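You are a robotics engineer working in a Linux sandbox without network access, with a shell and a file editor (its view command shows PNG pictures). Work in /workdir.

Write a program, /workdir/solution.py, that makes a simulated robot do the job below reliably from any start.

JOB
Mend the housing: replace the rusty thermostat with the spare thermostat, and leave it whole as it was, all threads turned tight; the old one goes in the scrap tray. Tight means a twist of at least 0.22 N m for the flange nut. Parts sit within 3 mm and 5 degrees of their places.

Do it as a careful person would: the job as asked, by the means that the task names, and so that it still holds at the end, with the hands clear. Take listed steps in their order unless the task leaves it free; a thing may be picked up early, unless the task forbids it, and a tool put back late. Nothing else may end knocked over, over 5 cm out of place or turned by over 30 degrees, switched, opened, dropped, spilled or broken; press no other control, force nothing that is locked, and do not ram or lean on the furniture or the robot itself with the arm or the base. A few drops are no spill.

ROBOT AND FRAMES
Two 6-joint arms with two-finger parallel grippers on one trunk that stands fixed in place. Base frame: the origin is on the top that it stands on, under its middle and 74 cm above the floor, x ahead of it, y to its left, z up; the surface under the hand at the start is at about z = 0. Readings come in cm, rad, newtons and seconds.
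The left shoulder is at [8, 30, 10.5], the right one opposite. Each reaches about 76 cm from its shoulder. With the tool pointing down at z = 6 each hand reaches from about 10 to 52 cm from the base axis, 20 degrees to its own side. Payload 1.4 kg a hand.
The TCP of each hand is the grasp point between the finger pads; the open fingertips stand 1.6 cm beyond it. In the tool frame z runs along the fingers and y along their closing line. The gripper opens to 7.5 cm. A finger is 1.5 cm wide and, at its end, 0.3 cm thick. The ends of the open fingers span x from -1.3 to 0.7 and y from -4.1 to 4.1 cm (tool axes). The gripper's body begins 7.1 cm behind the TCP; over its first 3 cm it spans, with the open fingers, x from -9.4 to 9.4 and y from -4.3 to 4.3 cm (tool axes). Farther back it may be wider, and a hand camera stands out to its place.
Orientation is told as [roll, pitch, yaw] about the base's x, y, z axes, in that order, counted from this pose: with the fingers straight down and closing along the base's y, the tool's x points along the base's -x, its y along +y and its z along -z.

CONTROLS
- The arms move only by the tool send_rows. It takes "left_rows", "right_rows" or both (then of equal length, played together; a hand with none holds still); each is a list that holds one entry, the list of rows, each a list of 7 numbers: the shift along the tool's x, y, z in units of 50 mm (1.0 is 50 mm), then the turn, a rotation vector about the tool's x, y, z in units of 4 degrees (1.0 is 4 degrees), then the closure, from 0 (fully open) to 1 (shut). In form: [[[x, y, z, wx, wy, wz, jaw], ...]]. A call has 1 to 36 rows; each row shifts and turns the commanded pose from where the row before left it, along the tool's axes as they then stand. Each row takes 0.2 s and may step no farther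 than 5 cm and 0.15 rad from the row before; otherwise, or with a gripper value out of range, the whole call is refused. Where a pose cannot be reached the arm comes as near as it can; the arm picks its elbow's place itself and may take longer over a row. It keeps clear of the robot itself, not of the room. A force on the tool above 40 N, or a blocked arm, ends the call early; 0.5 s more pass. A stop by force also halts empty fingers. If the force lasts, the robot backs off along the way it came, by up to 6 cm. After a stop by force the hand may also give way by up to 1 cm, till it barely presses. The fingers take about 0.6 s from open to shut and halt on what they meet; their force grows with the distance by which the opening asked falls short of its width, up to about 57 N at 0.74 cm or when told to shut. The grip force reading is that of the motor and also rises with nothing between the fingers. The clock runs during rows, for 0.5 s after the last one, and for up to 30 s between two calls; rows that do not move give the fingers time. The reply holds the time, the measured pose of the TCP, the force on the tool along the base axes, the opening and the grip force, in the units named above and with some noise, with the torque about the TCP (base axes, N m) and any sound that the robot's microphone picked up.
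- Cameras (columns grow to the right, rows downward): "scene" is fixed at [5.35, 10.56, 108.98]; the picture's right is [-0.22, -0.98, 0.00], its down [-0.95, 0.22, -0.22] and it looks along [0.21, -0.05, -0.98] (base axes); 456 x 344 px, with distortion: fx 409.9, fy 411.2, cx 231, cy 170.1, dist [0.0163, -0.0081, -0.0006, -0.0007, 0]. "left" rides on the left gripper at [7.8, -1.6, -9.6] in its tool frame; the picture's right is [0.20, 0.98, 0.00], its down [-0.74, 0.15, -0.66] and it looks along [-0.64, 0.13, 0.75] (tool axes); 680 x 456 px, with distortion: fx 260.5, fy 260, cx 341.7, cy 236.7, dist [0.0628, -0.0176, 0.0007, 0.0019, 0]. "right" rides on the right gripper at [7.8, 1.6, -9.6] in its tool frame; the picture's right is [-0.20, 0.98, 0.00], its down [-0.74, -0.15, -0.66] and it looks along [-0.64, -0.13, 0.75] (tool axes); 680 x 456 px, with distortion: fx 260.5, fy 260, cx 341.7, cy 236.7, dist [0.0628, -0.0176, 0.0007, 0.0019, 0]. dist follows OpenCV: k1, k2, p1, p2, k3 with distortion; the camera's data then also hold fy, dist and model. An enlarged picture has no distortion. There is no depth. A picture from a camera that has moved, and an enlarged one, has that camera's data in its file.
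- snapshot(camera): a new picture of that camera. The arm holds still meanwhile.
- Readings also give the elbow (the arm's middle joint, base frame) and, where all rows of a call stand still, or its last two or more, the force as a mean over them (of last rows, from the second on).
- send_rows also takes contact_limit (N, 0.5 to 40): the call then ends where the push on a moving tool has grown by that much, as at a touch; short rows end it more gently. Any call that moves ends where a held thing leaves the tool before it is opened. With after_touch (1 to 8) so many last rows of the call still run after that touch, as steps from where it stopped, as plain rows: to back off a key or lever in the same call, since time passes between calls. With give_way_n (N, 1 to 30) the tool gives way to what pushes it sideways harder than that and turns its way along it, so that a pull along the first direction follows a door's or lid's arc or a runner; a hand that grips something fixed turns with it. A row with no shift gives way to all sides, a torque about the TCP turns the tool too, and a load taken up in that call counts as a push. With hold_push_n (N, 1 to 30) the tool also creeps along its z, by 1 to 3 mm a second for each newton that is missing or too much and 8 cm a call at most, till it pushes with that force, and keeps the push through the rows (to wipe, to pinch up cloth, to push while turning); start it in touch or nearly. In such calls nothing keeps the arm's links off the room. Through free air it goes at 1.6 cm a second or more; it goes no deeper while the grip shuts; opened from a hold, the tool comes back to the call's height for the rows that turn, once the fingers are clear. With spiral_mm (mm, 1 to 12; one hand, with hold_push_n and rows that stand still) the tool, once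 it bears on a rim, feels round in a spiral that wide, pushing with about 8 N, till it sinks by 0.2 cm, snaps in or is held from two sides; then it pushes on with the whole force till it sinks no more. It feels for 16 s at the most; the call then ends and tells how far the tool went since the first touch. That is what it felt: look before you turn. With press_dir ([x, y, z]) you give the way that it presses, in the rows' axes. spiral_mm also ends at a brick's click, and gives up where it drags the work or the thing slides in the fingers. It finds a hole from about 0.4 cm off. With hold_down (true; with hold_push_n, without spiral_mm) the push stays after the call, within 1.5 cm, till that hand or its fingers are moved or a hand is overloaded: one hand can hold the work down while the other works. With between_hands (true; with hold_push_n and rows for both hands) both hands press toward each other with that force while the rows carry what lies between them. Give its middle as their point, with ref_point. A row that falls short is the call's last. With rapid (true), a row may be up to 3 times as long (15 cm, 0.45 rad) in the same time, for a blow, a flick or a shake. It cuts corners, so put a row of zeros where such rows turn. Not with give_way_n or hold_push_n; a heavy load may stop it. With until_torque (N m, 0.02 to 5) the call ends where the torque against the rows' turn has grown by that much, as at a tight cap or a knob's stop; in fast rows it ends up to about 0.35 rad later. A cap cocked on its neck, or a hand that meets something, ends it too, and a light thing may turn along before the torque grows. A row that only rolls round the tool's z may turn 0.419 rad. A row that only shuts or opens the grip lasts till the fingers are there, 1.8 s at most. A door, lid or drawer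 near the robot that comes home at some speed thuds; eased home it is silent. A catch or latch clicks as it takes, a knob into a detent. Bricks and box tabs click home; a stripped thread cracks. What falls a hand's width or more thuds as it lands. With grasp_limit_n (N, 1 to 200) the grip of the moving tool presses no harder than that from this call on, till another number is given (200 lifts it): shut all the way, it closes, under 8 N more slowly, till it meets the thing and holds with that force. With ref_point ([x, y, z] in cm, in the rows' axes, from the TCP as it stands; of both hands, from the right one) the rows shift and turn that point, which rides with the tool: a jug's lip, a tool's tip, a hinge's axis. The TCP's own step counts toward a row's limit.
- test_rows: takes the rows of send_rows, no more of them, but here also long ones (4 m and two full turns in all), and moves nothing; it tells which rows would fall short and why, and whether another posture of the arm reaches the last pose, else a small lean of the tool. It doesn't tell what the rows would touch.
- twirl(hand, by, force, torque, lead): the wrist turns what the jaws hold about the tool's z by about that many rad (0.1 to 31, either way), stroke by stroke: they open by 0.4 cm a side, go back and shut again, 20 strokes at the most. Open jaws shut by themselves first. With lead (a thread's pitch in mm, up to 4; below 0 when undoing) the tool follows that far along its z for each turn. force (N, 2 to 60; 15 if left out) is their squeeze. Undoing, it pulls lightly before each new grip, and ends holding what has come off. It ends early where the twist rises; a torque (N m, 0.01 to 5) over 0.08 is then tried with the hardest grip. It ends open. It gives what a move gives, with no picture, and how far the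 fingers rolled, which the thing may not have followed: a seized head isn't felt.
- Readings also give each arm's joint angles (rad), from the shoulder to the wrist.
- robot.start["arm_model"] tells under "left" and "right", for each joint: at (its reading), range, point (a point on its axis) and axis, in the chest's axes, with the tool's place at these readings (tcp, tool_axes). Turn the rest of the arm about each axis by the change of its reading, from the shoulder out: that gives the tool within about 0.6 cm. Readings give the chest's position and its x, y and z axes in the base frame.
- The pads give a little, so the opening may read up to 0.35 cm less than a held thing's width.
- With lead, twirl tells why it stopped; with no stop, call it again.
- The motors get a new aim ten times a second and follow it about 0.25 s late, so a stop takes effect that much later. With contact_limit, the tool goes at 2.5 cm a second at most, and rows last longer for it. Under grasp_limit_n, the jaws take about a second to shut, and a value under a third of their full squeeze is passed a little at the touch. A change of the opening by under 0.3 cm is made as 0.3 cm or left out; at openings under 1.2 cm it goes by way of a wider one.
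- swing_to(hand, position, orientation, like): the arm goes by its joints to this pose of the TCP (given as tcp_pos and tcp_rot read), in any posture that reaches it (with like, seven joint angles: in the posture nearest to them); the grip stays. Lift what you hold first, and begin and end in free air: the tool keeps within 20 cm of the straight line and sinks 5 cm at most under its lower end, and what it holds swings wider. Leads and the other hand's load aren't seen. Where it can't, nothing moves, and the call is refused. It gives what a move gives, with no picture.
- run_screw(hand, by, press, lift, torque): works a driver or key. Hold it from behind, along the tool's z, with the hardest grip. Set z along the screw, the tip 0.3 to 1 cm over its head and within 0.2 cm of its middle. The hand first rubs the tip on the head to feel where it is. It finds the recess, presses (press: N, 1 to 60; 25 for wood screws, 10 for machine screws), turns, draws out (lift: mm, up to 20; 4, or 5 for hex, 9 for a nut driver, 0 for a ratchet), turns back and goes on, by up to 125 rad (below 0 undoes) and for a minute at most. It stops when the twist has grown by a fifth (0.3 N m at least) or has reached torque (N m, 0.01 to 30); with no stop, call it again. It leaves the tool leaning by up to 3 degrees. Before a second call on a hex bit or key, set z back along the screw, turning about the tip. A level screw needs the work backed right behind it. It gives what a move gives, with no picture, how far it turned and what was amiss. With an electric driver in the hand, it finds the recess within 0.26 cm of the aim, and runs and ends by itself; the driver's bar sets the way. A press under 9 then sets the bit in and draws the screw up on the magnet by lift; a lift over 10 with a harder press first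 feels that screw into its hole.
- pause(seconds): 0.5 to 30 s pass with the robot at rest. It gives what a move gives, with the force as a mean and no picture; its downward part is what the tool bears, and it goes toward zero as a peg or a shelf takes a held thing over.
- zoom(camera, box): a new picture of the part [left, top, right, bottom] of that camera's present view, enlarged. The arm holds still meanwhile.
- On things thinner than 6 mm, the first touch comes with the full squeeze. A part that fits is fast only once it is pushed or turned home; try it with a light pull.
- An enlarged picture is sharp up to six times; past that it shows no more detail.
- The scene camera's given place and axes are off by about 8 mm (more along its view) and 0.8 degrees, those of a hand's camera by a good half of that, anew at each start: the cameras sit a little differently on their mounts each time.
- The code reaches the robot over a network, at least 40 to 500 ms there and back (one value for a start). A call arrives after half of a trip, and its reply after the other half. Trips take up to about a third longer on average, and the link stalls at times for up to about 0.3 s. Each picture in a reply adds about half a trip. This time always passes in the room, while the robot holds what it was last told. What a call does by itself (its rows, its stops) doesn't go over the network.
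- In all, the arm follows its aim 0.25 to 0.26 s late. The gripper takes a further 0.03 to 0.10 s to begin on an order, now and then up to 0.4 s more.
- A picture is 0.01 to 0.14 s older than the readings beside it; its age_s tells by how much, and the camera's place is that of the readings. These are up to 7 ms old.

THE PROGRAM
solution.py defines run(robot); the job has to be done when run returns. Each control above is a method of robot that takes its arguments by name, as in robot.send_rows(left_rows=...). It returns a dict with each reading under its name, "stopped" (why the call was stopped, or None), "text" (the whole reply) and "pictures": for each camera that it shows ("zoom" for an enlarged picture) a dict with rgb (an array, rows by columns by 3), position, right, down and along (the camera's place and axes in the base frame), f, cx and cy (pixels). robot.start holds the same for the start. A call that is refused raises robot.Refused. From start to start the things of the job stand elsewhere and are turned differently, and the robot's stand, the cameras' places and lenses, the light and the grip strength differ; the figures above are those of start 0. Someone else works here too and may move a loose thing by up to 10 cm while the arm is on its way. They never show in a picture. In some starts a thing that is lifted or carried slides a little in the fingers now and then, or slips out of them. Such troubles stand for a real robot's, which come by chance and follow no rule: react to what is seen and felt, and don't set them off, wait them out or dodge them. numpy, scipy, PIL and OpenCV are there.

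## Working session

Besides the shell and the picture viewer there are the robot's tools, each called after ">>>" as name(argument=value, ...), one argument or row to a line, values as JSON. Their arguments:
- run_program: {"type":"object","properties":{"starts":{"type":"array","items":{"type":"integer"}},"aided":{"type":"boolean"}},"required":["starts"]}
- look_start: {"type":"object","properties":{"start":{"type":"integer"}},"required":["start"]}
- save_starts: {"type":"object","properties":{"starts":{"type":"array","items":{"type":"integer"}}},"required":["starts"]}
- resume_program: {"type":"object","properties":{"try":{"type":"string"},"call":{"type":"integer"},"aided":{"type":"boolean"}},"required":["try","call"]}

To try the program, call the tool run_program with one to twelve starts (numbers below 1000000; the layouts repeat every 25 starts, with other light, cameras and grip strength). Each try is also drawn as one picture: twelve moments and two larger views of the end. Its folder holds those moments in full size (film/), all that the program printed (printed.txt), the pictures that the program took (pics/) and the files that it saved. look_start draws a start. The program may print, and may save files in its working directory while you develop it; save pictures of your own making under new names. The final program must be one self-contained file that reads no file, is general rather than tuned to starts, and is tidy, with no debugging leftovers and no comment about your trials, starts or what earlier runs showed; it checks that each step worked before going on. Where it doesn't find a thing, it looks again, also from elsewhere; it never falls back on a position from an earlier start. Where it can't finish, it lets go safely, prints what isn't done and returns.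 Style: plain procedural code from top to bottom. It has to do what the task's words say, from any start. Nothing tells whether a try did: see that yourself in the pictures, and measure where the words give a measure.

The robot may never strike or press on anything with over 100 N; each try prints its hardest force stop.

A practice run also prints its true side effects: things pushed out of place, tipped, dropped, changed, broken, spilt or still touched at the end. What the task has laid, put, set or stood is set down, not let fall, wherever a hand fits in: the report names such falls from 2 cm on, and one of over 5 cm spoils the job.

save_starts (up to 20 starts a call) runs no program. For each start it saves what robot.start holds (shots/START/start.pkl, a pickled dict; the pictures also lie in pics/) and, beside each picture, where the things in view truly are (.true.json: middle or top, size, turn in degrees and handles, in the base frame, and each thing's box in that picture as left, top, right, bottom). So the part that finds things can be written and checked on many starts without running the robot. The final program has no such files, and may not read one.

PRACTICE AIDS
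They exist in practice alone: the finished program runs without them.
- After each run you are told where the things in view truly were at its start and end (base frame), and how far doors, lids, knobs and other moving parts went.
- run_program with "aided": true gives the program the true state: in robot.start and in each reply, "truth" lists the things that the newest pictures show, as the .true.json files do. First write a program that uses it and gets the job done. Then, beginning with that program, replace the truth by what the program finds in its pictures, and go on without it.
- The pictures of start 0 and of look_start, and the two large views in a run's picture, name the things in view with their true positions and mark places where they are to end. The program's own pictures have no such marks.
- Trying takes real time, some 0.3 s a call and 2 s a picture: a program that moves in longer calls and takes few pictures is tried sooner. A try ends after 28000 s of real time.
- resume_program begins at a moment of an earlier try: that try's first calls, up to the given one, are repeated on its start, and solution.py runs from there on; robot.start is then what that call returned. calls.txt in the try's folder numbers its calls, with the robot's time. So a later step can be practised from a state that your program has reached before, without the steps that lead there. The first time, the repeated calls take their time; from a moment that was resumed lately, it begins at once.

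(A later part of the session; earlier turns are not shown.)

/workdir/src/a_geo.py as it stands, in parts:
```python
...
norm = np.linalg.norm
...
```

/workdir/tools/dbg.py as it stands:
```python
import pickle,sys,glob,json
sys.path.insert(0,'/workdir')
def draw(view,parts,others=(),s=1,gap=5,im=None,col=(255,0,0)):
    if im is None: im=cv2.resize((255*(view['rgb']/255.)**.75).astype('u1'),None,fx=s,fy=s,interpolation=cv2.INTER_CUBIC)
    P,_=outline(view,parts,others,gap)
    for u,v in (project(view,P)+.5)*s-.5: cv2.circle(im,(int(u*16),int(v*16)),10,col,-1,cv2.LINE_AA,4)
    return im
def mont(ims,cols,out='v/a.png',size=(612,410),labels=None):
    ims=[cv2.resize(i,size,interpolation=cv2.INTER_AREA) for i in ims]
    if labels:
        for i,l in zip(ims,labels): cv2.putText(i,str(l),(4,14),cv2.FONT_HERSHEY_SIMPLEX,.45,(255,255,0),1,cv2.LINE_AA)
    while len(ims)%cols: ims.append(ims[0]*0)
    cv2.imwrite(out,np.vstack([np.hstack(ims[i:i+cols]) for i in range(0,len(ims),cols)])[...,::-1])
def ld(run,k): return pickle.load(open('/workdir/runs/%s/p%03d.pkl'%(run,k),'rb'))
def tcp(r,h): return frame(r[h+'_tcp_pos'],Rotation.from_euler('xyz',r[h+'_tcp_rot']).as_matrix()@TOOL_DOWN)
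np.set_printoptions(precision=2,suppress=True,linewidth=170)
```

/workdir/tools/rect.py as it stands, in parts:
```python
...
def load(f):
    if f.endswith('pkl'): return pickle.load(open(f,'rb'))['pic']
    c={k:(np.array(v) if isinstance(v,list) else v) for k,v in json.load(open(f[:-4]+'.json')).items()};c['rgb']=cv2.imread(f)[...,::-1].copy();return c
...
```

View /workdir/start0/pics/000_scene.png

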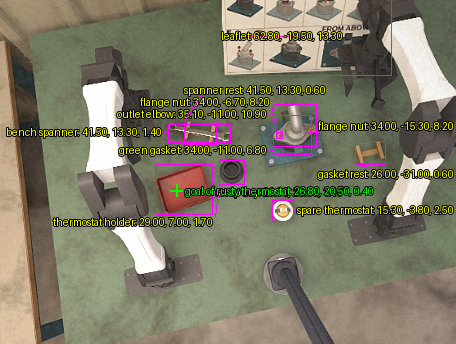

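```bash
cd /workdir && cat t6.py && cat x1.py && cat t5.py && ls runs && cat shots/0/pics/*scene*.true.json | head -120
```

```text
import time
for f in('src/a_geo.py','src/b_models.py','src/c_fit.py','tools/dbg.py'):exec(open(f).read())
I=np.eye(4);MM=pickle.load(open('v/par3.pkl','rb'))[1];data={}
ASM=[(HOUSING,I),(GASKET,frame((0,0,6.6))),(ELBOW,frame((0,0,6.9))),(NUT,frame((0,4.3,7.8))),(NUT,frame((0,-4.3,7.8)))]
for s in (0,1,3,5,8,11,12,21):
  run='009_start%d'%s;H=frame((34,-16 if s==3 else -11,0));h='right';M=MM[s,h]
  M0=np.mean([inv(tcp(ld(run,k)['last'],h))@camera_pose(ld(run,k)['pic']) for k in range(1,9)],0);rows=[]
  for k in range(17,34):
    d=ld(run,k);rd=camera_pose(d['pic'])@inv(M0);t=time.time()
    T,q=fit([(d['pic'],M,[(m,inv(rd)@H@p) for m,p in ASM],[(PALM,I),(finger_model(7.5),I)])],I,spread(.7,.7,.7,2,2,4),100)
    true=rd@inv(T);e=np.r_[true[:3,3]-rd[:3,3],np.degrees(Rotation.from_matrix(true[:3,:3]@rd[:3,:3].T).as_rotvec())]
    rows.append((d['last'][h+'_joint angles'],rd,true,q))
    if s in(0,1,8):print(s,k,round(q,2),e,np.array(d['last'][h+'_joint angles'])[[0,1,3,4,5,6]])
  print(s,np.array([r[3] for r in rows]),round(time.time()-t,2))
  data[s]=rows
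pickle.dump(data,open('v/armdata.pkl','wb'))
def run(robot):
    begin(robot)
    T={t['name']:t for t in robot.start['truth']}
    H=np.array(T['green gasket']['centre'])*[1,1,0];Z=np.array([0,0,1.])
    for h,sg in(('right',-1),('left',1)):
        move(h,[30,30*sg,14],ori(0,0),it=1)
        for j in (0,.45,.8,1):
            jaw(h,j,3);zoom(h,[130,150,570,445],h+' jaw');zoom(h,[240,150,440,284],h+' jaw')
        jaw(h,0)
    h='right';B=np.array([6,-30,0.])
    az=np.degrees(np.arctan2(*(H-B)[1::-1]));u=(H-B)/np.linalg.norm(H-B);v=np.array([-u[1],u[0],0])
    A=B+u*22
    move(h,B+[22,0,17],ori(0),it=1)
    for p,yaw,tilt in [(A+17*Z,az,0),(A+17*Z+2*v,az,0),(A+17*Z,az,0),(A+17*Z,az+15,0),(A+17*Z,az,0),(A+17*Z,az-15,0),(A+17*Z,az,0),(H-5*u+20*Z,az,20),(H+20*Z,az-50,20),(H+20*Z,az-95,20),(H+20*Z,az-50,20),(H+20*Z,az+60,20),(H+20*Z,az+100,20),(H+20*Z,az+60,20),(H-5*u+20*Z,az,20),(A+17*Z,az,0),(A+10*Z-2*u,az,10)]:
        move(h,p,ori(yaw,tilt,az),it=1)
        p,R=pose(h);c=dict(robot.start['pictures'][h]);p0=np.array(robot.start[h+'_tcp_pos']);R0=Rot.from_euler('xyz',robot.start[h+'_tcp_rot']).as_matrix()@DOWN
        c['position']=p+R@R0.T@(c['position']-p0)
        for k in('right','down','along'):c[k]=R@R0.T@c[k]
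        zoom_at(h,c,H+5*Z,11,'h')
import time
for f in('src/a_geo.py','src/b_models.py','src/c_fit.py','tools/dbg.py'):exec(open(f).read())
out={};I=np.eye(4)
for s in (0,1,3,5,8,11,12,21):
  run='009_start%d'%s
  for k0 in (1,9):
    ds=[ld(run,k) for k in range(k0,k0+8)];h=ds[0]['tag'].split()[0];M0=inv(tcp(ds[0]['last'],h))@camera_pose(ds[0]['pic']);res=[]
    for sub in ((0,4),(2,4),(0,3,5),(1,2,3,5)):
        t=time.time();piv=frame(M0[:3,3])
        T,q=fit([(ds[i]['pic'],M0,[(finger_model(ds[i]['last'][h+'_width']),inv(piv))],[(PALM,I)]) for i in sub],piv,spread(.35,.35,.35,.3,.3,.3))
        M=inv(T@inv(piv))@M0;res.append(M)
    print(s,h,round(q,2),round(time.time()-t,2),M[:3,3]-M0[:3,3],np.degrees(untwist(M@inv(M0))[3:]),[apply(m@inv(M),[0,0,1.2])-[0,0,1.2] for m in res[:3]])
    out[s,h]=(M0,M)
pickle.dump(out,open('v/mounts.pkl','wb'))
002_start1
004_start0
005_start2
005_start22
006_start0
007_start0
008_start0
009_start0
009_start1
009_start11
009_start12
009_start21
009_start3
009_start5
009_start8
{"time_s": 0.0, "things": [{"name": "spare thermostat", "centre": [15.3, -3.8, 2.5], "size": [5.4, 5.4, 5.0], "yaw": 83.0, "tilt": 0, "foot_top_z": [0.0, 5.0], "box": [272, 200, 293, 221]}, {"name": "green gasket", "centre": [34.0, -11.0, 6.8], "size": [11.1, 10.8, 0.3], "yaw": -90.0, "tilt": 0, "foot_top_z": [6.6, 6.9], "box": [273, 115, 311, 154]}, {"name": "outlet elbow", "centre": [35.1, -11.0, 10.9], "size": [11.1, 8.9, 8.0], "yaw": -90.0, "tilt": 0, "foot_top_z": [6.9, 14.9], "box": [273, 104, 316, 146]}, {"name": "flange nut", "centre": [34.0, -6.7, 8.2], "size": [1.7, 1.7, 0.8], "yaw": -90.0, "tilt": 0, "foot_top_z": [7.8, 8.6], "box": [276, 132, 282, 138]}, {"name": "flange nut", "centre": [34.0, -15.3, 8.2], "size": [1.7, 1.7, 0.8], "yaw": -90.0, "tilt":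 0, "foot_top_z": [7.8, 8.6], "box": [307, 125, 315, 132]}, {"name": "scrap", "top": [26.8, 20.5, 0.4], "size": [12.4, 9.4], "yaw": -83.0}, {"name": "gasket rest", "centre": [26.0, -31.0, 0.6], "size": [6.8, 5.0, 1.2], "yaw": -90.0, "tilt": 0, "foot_top_z": [0.0, 1.2], "box": [355, 141, 385, 164]}, {"name": "scrap tray", "centre": [26.8, 20.5, 1.1], "size": [13.0, 10.0, 2.2], "yaw": -83.0, "tilt": 0, "foot_top_z": [0.0, 2.2], "box": [155, 164, 212, 214]}, {"name": "bench spanner", "centre": [41.5, 13.3, 1.4], "size": [17.4, 3.0, 0.9], "yaw": -112.0, "tilt": 2, "foot_top_z": [0.9, 1.9], "handles": [[41.4, 13.2, 1.4]], "box": [168, 124, 230, 142]}, {"name": "spanner rest", "centre": [41.5, 13.3, 0.6], "size": [8.0, 5.0, 1.2], "yaw": -112.0, "tilt": 0, "foot_top_z": [0.0, 1.2], "box": [184, 121, 216, 144]}, {"name": "leaflet", "centre": [62.8, -19.5, 13.3], "size": [42.0, 19.3, 26.5], "yaw": -100.0, "tilt": 0, "foot_top_z": [0.0, 26.5], "box": [221, -7, 391, 75]}, {"name": "thermostat holder", "centre": [29.0, 7.0, 1.7], "size": [6.8, 6.8, 3.3], "yaw": -90.0, "tilt": 0, "foot_top_z": [0.0, 3.3], "box": [219, 160, 244, 184]}]}
```

```bash
cd /workdir && ls -la v | head -80; ls runs/004_start0 runs/005_start2 runs/006_start0 runs/007_start0 | head -120
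```

```text
total 70584
drwxr-xr-x 2 agent agent     4096 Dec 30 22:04 .
drwxr-xr-x 9 agent agent     4096 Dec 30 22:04 ..
-rw-r--r-- 1 agent agent  2224705 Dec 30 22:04 a.png
-rw-r--r-- 1 agent agent    54434 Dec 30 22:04 armdata.pkl
-rw-r--r-- 1 agent agent  2820115 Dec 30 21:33 b.png
-rw-r--r-- 1 agent agent     5458 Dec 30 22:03 mounts.pkl
-rw-r--r-- 1 agent agent     1323 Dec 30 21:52 par1.pkl
-rw-r--r-- 1 agent agent     3320 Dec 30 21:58 par2.pkl
-rw-r--r-- 1 agent agent     3300 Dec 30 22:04 par3.pkl
-rw-r--r-- 1 agent agent 33566801 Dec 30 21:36 views.pkl
-rw-r--r-- 1 agent agent 33567604 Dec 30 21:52 views2.pkl
runs/004_start0:
calls.txt
film
film.png
pics
printed.txt
solution.py

runs/005_start2:
calls.txt
film
film.png
pics
printed.txt
solution.py

runs/006_start0:
calls.txt
film
film.png
pics
printed.txt
solution.py

runs/007_start0:
calls.txt
film
film.png
p001.pkl
p002.pkl
p003.pkl
p004.pkl
p005.pkl
p006.pkl
p007.pkl
p008.pkl
p009.pkl
p010.pkl
p011.pkl
p012.pkl
p013.pkl
p014.pkl
p015.pkl
p016.pkl
p017.pkl
p018.pkl
p019.pkl
p020.pkl
p021.pkl
p022.pkl
p023.pkl
p024.pkl
p025.pkl
p026.pkl
p027.pkl
p028.pkl
p029.pkl
p030.pkl
p031.pkl
p032.pkl
p033.pkl
p034.pkl
p035.pkl
p036.pkl
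p037.pkl
p038.pkl
p039.pkl
p040.pkl
p041.pkl
p042.pkl
p043.pkl
p044.pkl
p045.pkl
p046.pkl
pics
printed.txt
solution.py
```

```bash
cd /workdir && ls runs/004_start0/pics runs/005_start2/pics runs/006_start0/pics | head -60; cat tools/mont.py
```

```text
runs/004_start0/pics:
000_left.json
000_left.png
000_right.json
000_right.png
000_scene.json
000_scene.png
001_zoom.json
001_zoom.png
002_zoom.json
002_zoom.png
003_zoom.json
003_zoom.png
004_zoom.json
004_zoom.png
005_zoom.json
005_zoom.png
006_zoom.json
006_zoom.png
007_zoom.json
007_zoom.png
008_zoom.json
008_zoom.png
009_zoom.json
009_zoom.png

runs/005_start2/pics:
000_left.json
000_left.png
000_right.json
000_right.png
000_scene.json
000_scene.png
001_zoom.json
001_zoom.png
002_zoom.json
002_zoom.png
003_zoom.json
003_zoom.png
004_zoom.json
004_zoom.png
005_zoom.json
005_zoom.png
006_zoom.json
006_zoom.png
007_zoom.json
007_zoom.png
008_zoom.json
008_zoom.png

runs/006_start0/pics:
000_left.json
000_left.png
000_right.json
000_right.png
000_scene.json
000_scene.png
import sys
from PIL import Image, ImageDraw
# usage: mont.py out cols scale files...
out,cols,sc=sys.argv[1],int(sys.argv[2]),float(sys.argv[3])
ims=[Image.open(f).convert('RGB') for f in sys.argv[4:]]
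ims=[i.resize((int(i.width*sc),int(i.height*sc)),Image.LANCZOS) for i in ims]
w=max(i.width for i in ims);h=max(i.height for i in ims)
M=Image.new('RGB',(w*cols,h*((len(ims)+cols-1)//cols)))
for k,i in enumerate(ims):
    M.paste(i,(w*(k%cols),h*(k//cols)))
    ImageDraw.Draw(M).text((w*(k%cols)+2,h*(k//cols)+2),'/'.join(sys.argv[4+k].split('/')[-3:]).replace('pics/',''),fill=(255,255,0))
M.save(out)
```

```bash
cd /workdir && python3 tools/mont.py v/a.png 4 .62 runs/004_start0/pics/00[1-9]_zoom.png runs/005_start2/pics/00[1-7]_zoom.png
```

```text
(no output)
```

View /workdir/v/a.png

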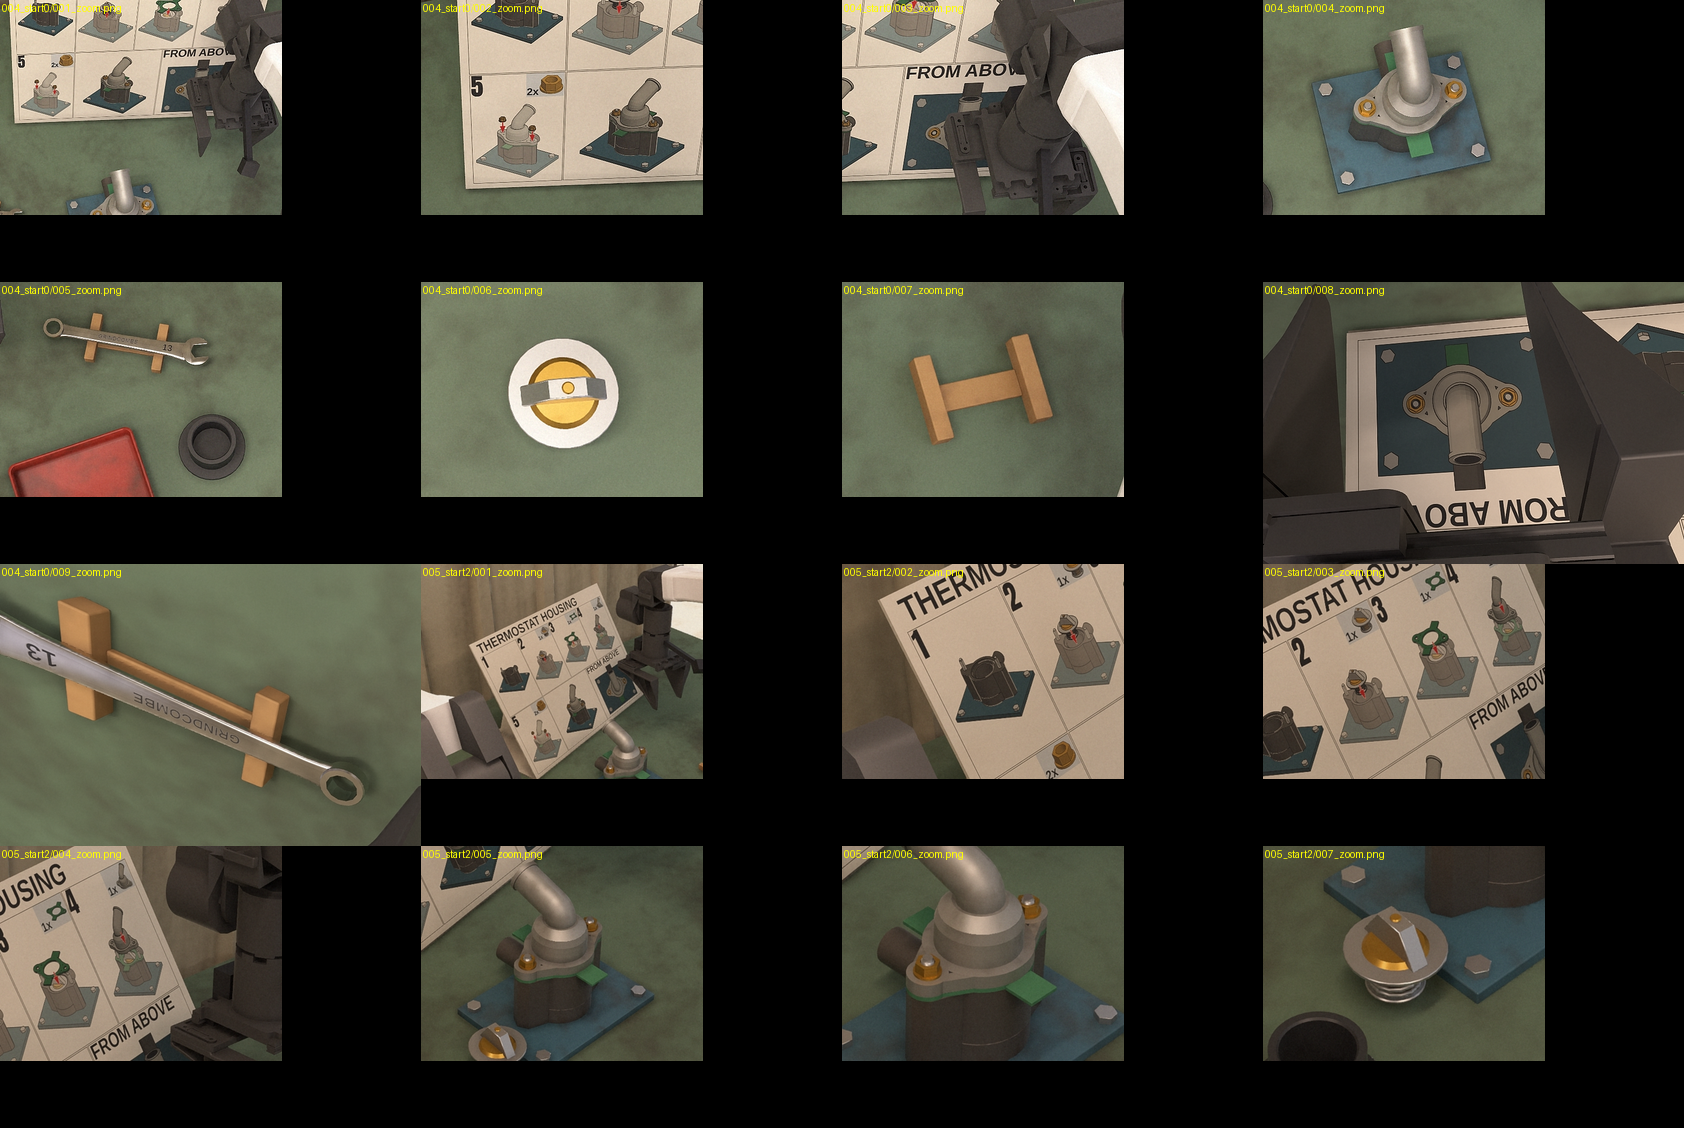

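```bash
cd /workdir && cat > t7.py <<'E'
for f in('src/a_geo.py','tools/dbg.py'):exec(open(f).read())
from tools.kin import *
D=pickle.load(open('v/armdata.pkl','rb'))
for s in (0,1,3,8):
  m=pickle.load(open('shots/%d/start.pkl'%s,'rb'))['arm_model']['right']
  if s==0:print(m)
  for q,rd,tr,_ in D[s]:
    p,R,pts,axs=fk(m,q);A=np.vstack([np.cross(axs,p-pts).T,axs.T])
    e=np.r_[tr[:3,3]-rd[:3,3],Rotation.from_matrix(tr[:3,:3]@rd[:3,:3].T).as_rotvec()]
    print(s,np.array(q)[[0,1,3,4,5,6]],np.degrees(np.linalg.solve(A,e)),p-rd[:3,3])
E
python3 t7.py
```

```text
{'at': [0.00768, 0.46321, 0.0, 1.28177, 1.42698, 1.56294, -0.01134], 'range': [[-2.58309, 3.01942], [-1.53589, 2.05949], [0.0, 0.0], [0.03491, 3.05433], [-1.53589, 1.53589], [0.03491, 3.10669], [-2.05949, 2.05949]], 'point': [[6.0, -30.0, -4.09], [8.0, -29.98, 0.0], [8.0, -29.98, 0.0], [19.8, -29.89, 23.62], [44.97, -29.7, 25.28], [48.69, -29.67, 17.76], [44.63, -29.68, 14.36]], 'axis': [[0.0, 0.0, 1.0], [-0.0077, 1.0, 0.0], [0.0, 0.0, 0.0], [-0.0077, 1.0, 0.0], [-0.0077, 1.0, 0.0], [-0.9995, -0.0077, 0.0304], [-0.0305, 0.0076, -0.9995]], 'slides': [False, False, False, False, False, False, False], 'tcp': [39.84, -29.66, 1.4], 'tool_axes': [[-0.9994, -0.019, 0.0303], [-0.0187, 0.9998, 0.0082], [-0.0305, 0.0076, -0.9995]]}
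0 [ 0.59 -0.02  1.66  1.5   1.57 -0.  ] [-1.09 -0.37  0.49  0.08 -0.06  5.4 ] [-0.12 -0.01  0.02]
0 [ 0.67 -0.02  1.66  1.5   1.57  0.08] [-1.06 -0.46  0.66  0.06  0.04  5.41] [-0.06  0.04 -0.03]
0 [ 0.59 -0.02  1.66  1.49  1.57 -0.  ] [-0.7  -0.35  0.43  0.18  0.05  5.51] [-0.04  0.02  0.06]
0 [ 0.63 -0.02  1.67  1.5   1.57 -0.22] [-1.   -0.41  0.55  0.1  -0.07  5.54] [-0.11  0.03 -0.  ]
0 [ 0.61 -0.02  1.67  1.5   1.57 -0.01] [-0.77 -0.33  0.53  0.06 -0.01  5.4 ] [-0.08 -0.01 -0.03]
0 [ 0.55 -0.02  1.67  1.49  1.57  0.22] [-0.87 -0.29  0.48  0.05  0.07  5.24] [-0.02  0.02 -0.03]
0 [ 0.59 -0.02  1.66  1.5   1.57  0.01] [-0.79 -0.33  0.51 -0.04  0.07  5.47] [-0.04  0.01 -0.01]
0 [ 0.59 -0.06  1.59  1.26  1.57 -0.  ] [-0.92 -0.4   0.57  0.33 -0.19  5.42] [-0.02 -0.04  0.04]
0 [0.49 0.08 1.45 1.26 1.53 0.76] [-0.77 -0.17  0.13  0.71  0.16  5.31] [ 0.03 -0.06 -0.  ]
0 [ 0.45 -0.02  1.61  1.22  1.52  1.51] [-1.   -0.2   0.14  0.99  0.19  5.04] [ 0.03 -0.12  0.01]
0 [0.48 0.07 1.48 1.25 1.53 0.78] [-1.07 -0.18  0.16  0.69  0.08  5.37] [ 0.01 -0.01  0.01]
0 [ 0.72  0.07  1.48  1.25  1.61 -0.93] [-0.86 -0.58  0.87  0.46 -0.83  5.41] [-0.14  0.   -0.01]
0 [ 0.75 -0.05  1.64  1.21  1.63 -1.6 ] [-0.9  -0.65  0.83  0.92 -0.89  5.39] [-0.13 -0.19  0.  ]
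0 [ 0.73  0.05  1.5   1.24  1.62 -0.93] [-0.68 -0.62  0.85  0.49 -0.84  5.32] [-0.14 -0.03 -0.02]
0 [ 0.59 -0.04  1.57  1.27  1.57 -0.01] [-0.7  -0.37  0.5   0.34 -0.18  5.37] [-0.04  0.07  0.06]
0 [ 0.59 -0.03  1.67  1.49  1.57  0.  ] [-0.78 -0.33  0.46 -0.07  0.14  5.57] [ 0.06  0.08 -0.01]
0 [ 0.6  -0.26  2.13  1.1   1.57  0.01] [-1.07 -0.31  0.41  0.31 -0.04  5.24] [-0.07 -0.01 -0.02]
1 [ 0.59 -0.03  1.67  1.5   1.57 -0.01] [ 0.79 -1.15  1.07 -1.59 -0.98 -0.43] [-0.    0.07 -0.04]
1 [ 0.67 -0.01  1.66  1.5   1.57  0.07] [ 0.78 -0.94  0.93 -1.53 -0.99 -0.43] [0.03 0.09 0.01]
1 [ 0.6  -0.01  1.66  1.5   1.57  0.01] [ 1.06 -1.17  1.07 -1.55 -0.91 -0.3 ] [-0.01  0.06 -0.01]
1 [ 0.63 -0.02  1.68  1.49  1.57 -0.22] [ 0.9  -0.97  0.93 -1.52 -1.08 -0.15] [ 0.01  0.09 -0.07]
1 [ 0.6  -0.02  1.67  1.5   1.57 -0.01] [ 0.83 -1.13  1.01 -1.76 -1.07 -0.41] [-0.02  0.08 -0.04]
1 [ 0.55 -0.02  1.66  1.5   1.57  0.22] [ 0.83 -1.18  1.03 -1.58 -0.91 -0.67] [-0.01  0.02  0.01]
1 [ 0.59 -0.02  1.67  1.49  1.57  0.01] [ 0.75 -1.04  0.97 -1.59 -0.96 -0.37] [-0.    0.07 -0.02]
1 [ 0.6  -0.06  1.58  1.28  1.57  0.  ] [ 0.76 -1.02  0.83 -1.15 -0.67 -0.66] [-0.02  0.01  0.01]
1 [0.49 0.08 1.46 1.24 1.54 0.76] [ 0.38 -1.3   1.24 -1.24 -0.6  -1.25] [-0.05 -0.03 -0.04]
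1 [ 0.44 -0.03  1.62  1.21  1.52  1.51] [ 0.5  -1.63  1.33 -1.01 -0.38 -1.36] [-0.13 -0.07 -0.04]
1 [0.48 0.07 1.47 1.24 1.53 0.78] [ 0.41 -1.37  1.24 -1.32 -0.46 -1.11] [ 0.04 -0.09 -0.02]
1 [ 0.72  0.07  1.49  1.25  1.61 -0.93] [ 0.87 -0.92  0.95 -1.16 -1.05 -0.65] [-0.07  0.07  0.01]
1 [ 0.75 -0.05  1.64  1.21  1.63 -1.6 ] [ 1.23 -1.01  0.94 -0.8  -0.92 -0.33] [-0.14  0.1   0.04]
1 [ 0.72  0.05  1.5   1.23  1.62 -0.94] [ 1.12 -0.92  0.89 -1.12 -0.93 -0.73] [-0.05  0.13  0.03]
1 [ 0.6  -0.05  1.57  1.27  1.58  0.  ] [ 0.98 -1.07  0.87 -1.29 -0.59 -0.77] [-0.    0.09  0.  ]
1 [ 0.59 -0.03  1.67  1.49  1.57  0.  ] [ 0.94 -1.14  1.04 -1.67 -0.93 -0.43] [-0.03  0.02 -0.02]
1 [ 0.6  -0.25  2.13  1.11  1.57  0.  ] [ 0.81 -1.27  0.8  -1.05 -0.69 -0.53] [-0.02  0.04 -0.02]
3 [ 0.46 -0.03  1.67  1.51  1.57 -0.01] [ 1.25 -0.62  0.44 -1.4   0.74 -3.07] [ 0.03 -0.07 -0.01]
3 [ 0.55 -0.02  1.67  1.49  1.57  0.08] [ 1.29 -0.47  0.38 -1.33  0.85 -3.03] [0.03 0.04 0.01]
3 [ 0.46 -0.01  1.67  1.5   1.57  0.01] [ 1.53 -0.64  0.41 -1.35  0.8  -3.06] [0.01 0.   0.02]
3 [ 0.5  -0.02  1.67  1.49  1.57 -0.22] [ 1.3  -0.55  0.36 -1.35  0.68 -3.  ] [ 0.05  0.02 -0.  ]
3 [ 0.47 -0.02  1.67  1.5   1.57 -0.01] [ 1.53 -0.63  0.39 -1.31  0.79 -3.07] [-0.05  0.08  0.02]
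3 [ 0.42 -0.02  1.67  1.49  1.57  0.22] [ 1.48 -0.65  0.47 -1.28  0.79 -3.15] [-0.    0.01  0.02]
3 [ 0.46 -0.02  1.67  1.49  1.57  0.01] [ 1.26 -0.6   0.4  -1.29  0.79 -3.04] [0.04 0.03 0.02]
3 [ 0.47 -0.15  1.66  1.29  1.57  0.  ] [ 1.5  -0.65  0.49 -1.15  1.2  -3.17] [ 0.06 -0.04 -0.03]
3 [ 0.35 -0.02  1.55  1.25  1.53  0.75] [ 1.39 -0.85  0.67 -0.97  1.46 -3.41] [-0.08 -0.02 -0.04]
3 [ 0.29 -0.13  1.71  1.22  1.52  1.5 ] [ 1.51 -1.08  0.77 -0.73  1.5  -3.36] [-0.09  0.07 -0.02]
3 [ 0.34 -0.02  1.56  1.25  1.52  0.77] [ 1.05 -0.86  0.64 -0.95  1.35 -3.38] [0.   0.02 0.  ]
3 [ 0.61 -0.03  1.58  1.25  1.62 -0.92] [ 1.37 -0.31  0.12 -0.93  0.68 -3.25] [0.12 0.16 0.04]
3 [ 0.63 -0.14  1.72  1.22  1.63 -1.58] [ 1.73 -0.29  0.09 -0.73  0.71 -2.99] [0.11 0.18 0.07]
3 [ 0.61 -0.04  1.6   1.24  1.62 -0.93] [ 1.61 -0.38  0.16 -0.95  0.72 -3.33] [0.11 0.1  0.05]
3 [ 0.47 -0.14  1.65  1.28  1.57 -0.  ] [ 1.59 -0.56  0.39 -1.12  1.23 -3.22] [ 0.13  0.1  -0.  ]
3 [ 0.46 -0.03  1.66  1.5   1.57  0.01] [ 1.56 -0.63  0.4  -1.35  0.87 -3.04] [0.01 0.   0.01]
3 [ 0.46 -0.26  2.15  1.09  1.56  0.01] [ 1.35 -0.64  0.4  -1.11  0.89 -3.14] [0.07 0.05 0.03]
8 [ 0.59 -0.03  1.68  1.49  1.57  0.01] [-0.62  2.22 -1.95  2.07  2.77 -1.12] [ 0.05 -0.01 -0.01]
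8 [ 0.67 -0.01  1.66  1.5   1.57  0.07] [-0.84  2.09 -1.87  2.21  2.85 -1.43] [0.   0.07 0.02]
8 [ 0.6  -0.02  1.66  1.5   1.57  0.  ] [-0.29  2.25 -1.94  2.11  2.84 -1.11] [ 0.05  0.05 -0.05]
8 [ 0.63 -0.02  1.67  1.5   1.57 -0.22] [-0.57  2.18 -1.96  2.14  2.76 -1.12] [0.08 0.   0.01]
8 [ 0.6  -0.02  1.67  1.5   1.57 -0.  ] [-0.32  2.22 -1.91  2.16  2.82 -1.18] [-0.01  0.11 -0.  ]
8 [ 0.55 -0.02  1.67  1.49  1.57  0.22] [-0.25  2.27 -2.01  2.21  2.89 -1.18] [ 0.04  0.07 -0.  ]
8 [ 0.59 -0.02  1.67  1.5   1.57  0.01] [-0.57  2.18 -1.9   2.1   2.85 -1.13] [0.04 0.03 0.02]
8 [ 0.59 -0.04  1.57  1.28  1.57 -0.  ] [-0.56  2.14 -1.83  2.47  2.38 -1.05] [0.09 0.04 0.02]
8 [0.49 0.07 1.46 1.25 1.53 0.76] [-0.04  2.22 -2.33  3.09  2.77 -0.87] [-0.02 -0.   -0.  ]
8 [ 0.45 -0.02  1.61  1.21  1.52  1.52] [-0.    1.9  -1.6   2.83  2.91 -0.95] [-0.07 -0.07 -0.02]
8 [0.48 0.07 1.47 1.24 1.52 0.77] [-0.28  2.27 -2.32  3.03  2.75 -0.82] [ 0.07 -0.03  0.08]
8 [ 0.72  0.07  1.49  1.25  1.61 -0.93] [-0.49  1.93 -1.86  2.72  1.87 -0.97] [-0.07  0.22  0.01]
8 [ 0.75 -0.04  1.64  1.21  1.63 -1.59] [-0.57  1.7  -1.26  2.52  1.74 -1.05] [-0.06  0.2  -0.04]
8 [ 0.73  0.05  1.5   1.23  1.62 -0.93] [-0.24  1.87 -1.73  2.6   1.87 -1.02] [-0.11  0.19 -0.02]
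8 [ 0.6  -0.05  1.57  1.27  1.58 -0.  ] [-0.29  2.12 -1.88  2.5   2.38 -1.09] [0.04 0.1  0.11]
8 [ 0.59 -0.02  1.66  1.5   1.56  0.  ] [-0.2   2.21 -2.01  2.03  2.85 -1.04] [0.07 0.14 0.01]
8 [ 0.59 -0.27  2.15  1.1   1.57 -0.  ] [-0.55  2.43 -1.61  1.9   2.61 -1.4 ] [0.04 0.04 0.  ]
```

```bash
cd /workdir && cat > t8.py <<'E'
for f in('src/a_geo.py','tools/dbg.py'):exec(open(f).read())
from tools.kin import *
from scipy.optimize import minimize
D=pickle.load(open('v/armdata.pkl','rb'));X=[]
def skew(p):return np.cross(np.eye(3),p)
for s in D:
  m=pickle.load(open('shots/%d/start.pkl'%s,'rb'))['arm_model']['right'];J=[];Tl=[];B=[];E=[];Q=[]
  for q,rd,tr,_ in D[s]:
    q=ik(m,rd[:3,3],rd[:3,:3],q)[0]
    p,R,pts,axs=fk(m,q);J.append(np.vstack([np.cross(axs,p-pts).T,axs.T]))
    E.append(np.r_[tr[:3,3]-rd[:3,3],Rotation.from_matrix(tr[:3,:3]@rd[:3,:3].T).as_rotvec()])
    Tl.append(np.kron(np.eye(2),R));Q.append(q[[0,1,3,4,5,6]])
    b=np.eye(6);b[:3,3:]=np.cross(np.eye(3),p-[6,-30,0]).T;B.append(b)
  X.append([np.array(a) for a in (J,Tl,B,E,Q)])
r=np.pi/180
def K(x,J,Tl,B,Q):
    x=np.exp(x);n=len(J);j=J.reshape(-1,6);t=Tl.reshape(-1,6);b=B.reshape(-1,6)
    d=((Q[:,None]-Q[None])**2*x[18:24]**2).sum(2);one=np.ones((6,6))
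    return (j*(x[:6]*r)**2)@j.T+(t*np.r_[[x[24]]*3,[x[25]*r]*3]**2)@t.T+(b*np.r_[[x[26]]*3,[x[27]*r]*3]**2)@b.T+(j*(x[6:12]*r)**2)@j.T*np.kron(np.exp(-d/2),one)+(j*(x[12:18]*r)**2)@j.T*np.kron(np.eye(n),one)+np.diag(np.tile(np.r_[[x[28]]*3,[x[29]*r]*3]**2,n))
x0=np.log([1,1,1,1,1,3]+[.3]*6+[.1]*6+[1]*6+[.2,.5,.2,.3,.02,.05])
def nll(x):
    o=((x-x0)**2).sum()/8
    for J,Tl,B,E,Q in X:
        L=np.linalg.cholesky(K(x,J,Tl,B,Q));o+=np.log(np.diag(L)).sum()+.5*(np.linalg.solve(L,E.ravel())**2).sum()
    return o
res=minimize(nll,x0,method='L-BFGS-B');np.set_printoptions(precision=3);print(res.fun,np.exp(res.x).reshape(-1,6))
for J,Tl,B,E,Q in X:
    k=K(res.x,J,Tl,B,Q);e=E.ravel();o=[]
    for i in range(1,17):
        a=6*i;pr=k[a:a+6,:a]@np.linalg.solve(k[:a,:a],e[:a])-e[a:a+6];o.append([norm(pr[:3])*10,norm(pr[3:])/r])
    print(np.array(o).T.round(1))
E
OMP_NUM_THREADS=1 python3 t8.py
```

```text
-3428.6513164731987 [[0.2   0.715 0.387 1.624 1.559 3.088]
 [0.016 0.053 0.038 0.146 0.09  0.034]
 [0.127 0.015 0.022 0.053 0.03  0.056]
 [0.565 0.846 1.59  7.97  0.877 0.12 ]
 [0.14  0.303 0.341 0.528 0.007 0.043]]
[[0.7 1.4 0.3 0.8 0.3 0.6 1.5 0.8 0.8 0.9 0.5 0.6 0.7 0.4 0.8 0.1]
 [0.1 0.3 0.2 0.3 0.3 0.1 0.3 0.3 0.2 0.2 0.3 0.1 0.2 0.1 0.2 0.2]]
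[[0.3 1.1 0.7 0.9 0.3 0.5 1.1 0.3 1.5 0.3 1.3 0.6 0.6 0.4 0.3 1. ]
 [0.1 0.2 0.3 0.3 0.3 0.1 0.3 0.2 0.4 0.1 0.2 0.1 0.2 0.2 0.2 0.2]]
[[0.2 1.1 0.3 0.7 0.6 0.6 1.  0.7 0.7 1.2 0.6 0.5 0.8 0.4 0.4 0.8]
 [0.2 0.3 0.1 0.2 0.2 0.2 0.2 0.2 0.2 0.3 0.2 0.1 0.2 0.1 0.2 0.2]]
[[0.4 1.1 0.3 0.9 0.8 0.6 1.2 0.7 0.7 0.7 0.5 0.7 0.8 0.6 0.6 0.4]
 [0.1 0.2 0.2 0.3 0.2 0.2 0.3 0.3 0.2 0.2 0.3 0.1 0.2 0.1 0.1 0.1]]
[[1.3 1.5 0.2 0.9 0.8 0.5 2.  1.5 0.8 0.7 0.7 0.9 1.  0.6 1.2 1.1]
 [0.2 0.3 0.1 0.3 0.3 0.2 0.4 0.3 0.3 0.2 0.2 0.1 0.2 0.1 0.2 0.2]]
[[0.3 0.7 0.4 0.8 0.6 0.7 0.8 1.2 0.8 0.8 1.  1.3 0.8 0.6 0.6 0.9]
 [0.1 0.3 0.2 0.3 0.3 0.3 0.3 0.2 0.2 0.2 0.2 0.2 0.2 0.2 0.1 0.3]]
[[1.  0.9 0.2 0.3 0.9 0.6 2.2 1.6 1.7 0.6 1.2 0.8 0.5 0.9 1.  0.6]
 [0.3 0.2 0.4 0.3 0.3 0.2 0.6 0.3 0.4 0.3 0.4 0.1 0.2 0.2 0.3 0.2]]
[[0.7 1.6 0.3 0.9 0.6 0.2 1.8 0.4 0.3 0.7 1.1 0.6 1.  0.6 0.8 0.7]
 [0.2 0.3 0.2 0.3 0.3 0.2 0.3 0.1 0.2 0.2 0.2 0.2 0.3 0.1 0.1 0.2]]
```

```bash
cd /workdir && df -h . | tail -1; du -sh runs/009_start0 runs/009_start0/pics; cat runs/009_start0/calls.txt | head -20; cat runs/009_start0/pics/001_zoom.json; python3 -c "
import pickle
s=pickle.load(open('shots/0/start.pkl','rb'))
print(s.keys()); print({k:(v if k!='rgb' else v.shape) for k,v in s['pictures']['right'].items()})"
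```

```text
/dev/vda        252G  2.0G   80G   3% /
47M	runs/009_start0
1 1.6 s send_rows
2 2.9 s send_rows
3 3.1 s zoom
4 3.3 s zoom
5 4.9 s send_rows
6 5.0 s zoom
7 5.2 s zoom
8 6.8 s send_rows
9 7.0 s zoom
10 7.2 s zoom
11 8.8 s send_rows
12 8.9 s zoom
13 9.2 s zoom
14 10.5 s send_rows
15 12.2 s send_rows
16 13.5 s send_rows
17 13.6 s zoom
18 13.9 s zoom
19 15.4 s send_rows
20 15.6 s zoom
dict_keys(['stopped', 'text', 't', 'left_tcp_pos', 'left_tcp_rot', 'left_contact_force', 'left_torque', 'left_width', 'left_grasp_force', 'left_joint angles', 'left_elbow', 'right_tcp_pos', 'right_tcp_rot', 'right_contact_force', 'right_torque', 'right_width', 'right_grasp_force', 'right_joint angles', 'right_elbow', 'chest position', 'chest axes', 'pictures', 'arm_model'])
{'position': array([ 32.36, -28.18,  21.75]), 'right': array([0.1852, 0.9827, 0.0027]), 'down': array([ 0.7595, -0.1449,  0.634 ]), 'along': array([ 0.6235, -0.1155, -0.7732]), 'f': 260.5, 'cx': 341.7, 'cy': 236.7, 'fy': 260.0, 'dist': array([ 0.0628, -0.0176,  0.0007,  0.0019,  0.    ]), 'model': 'radial', 'age_s': 0.084, 'rgb': (456, 680, 3)}cat: runs/009_start0/pics/001_zoom.json: No such file or directory
```

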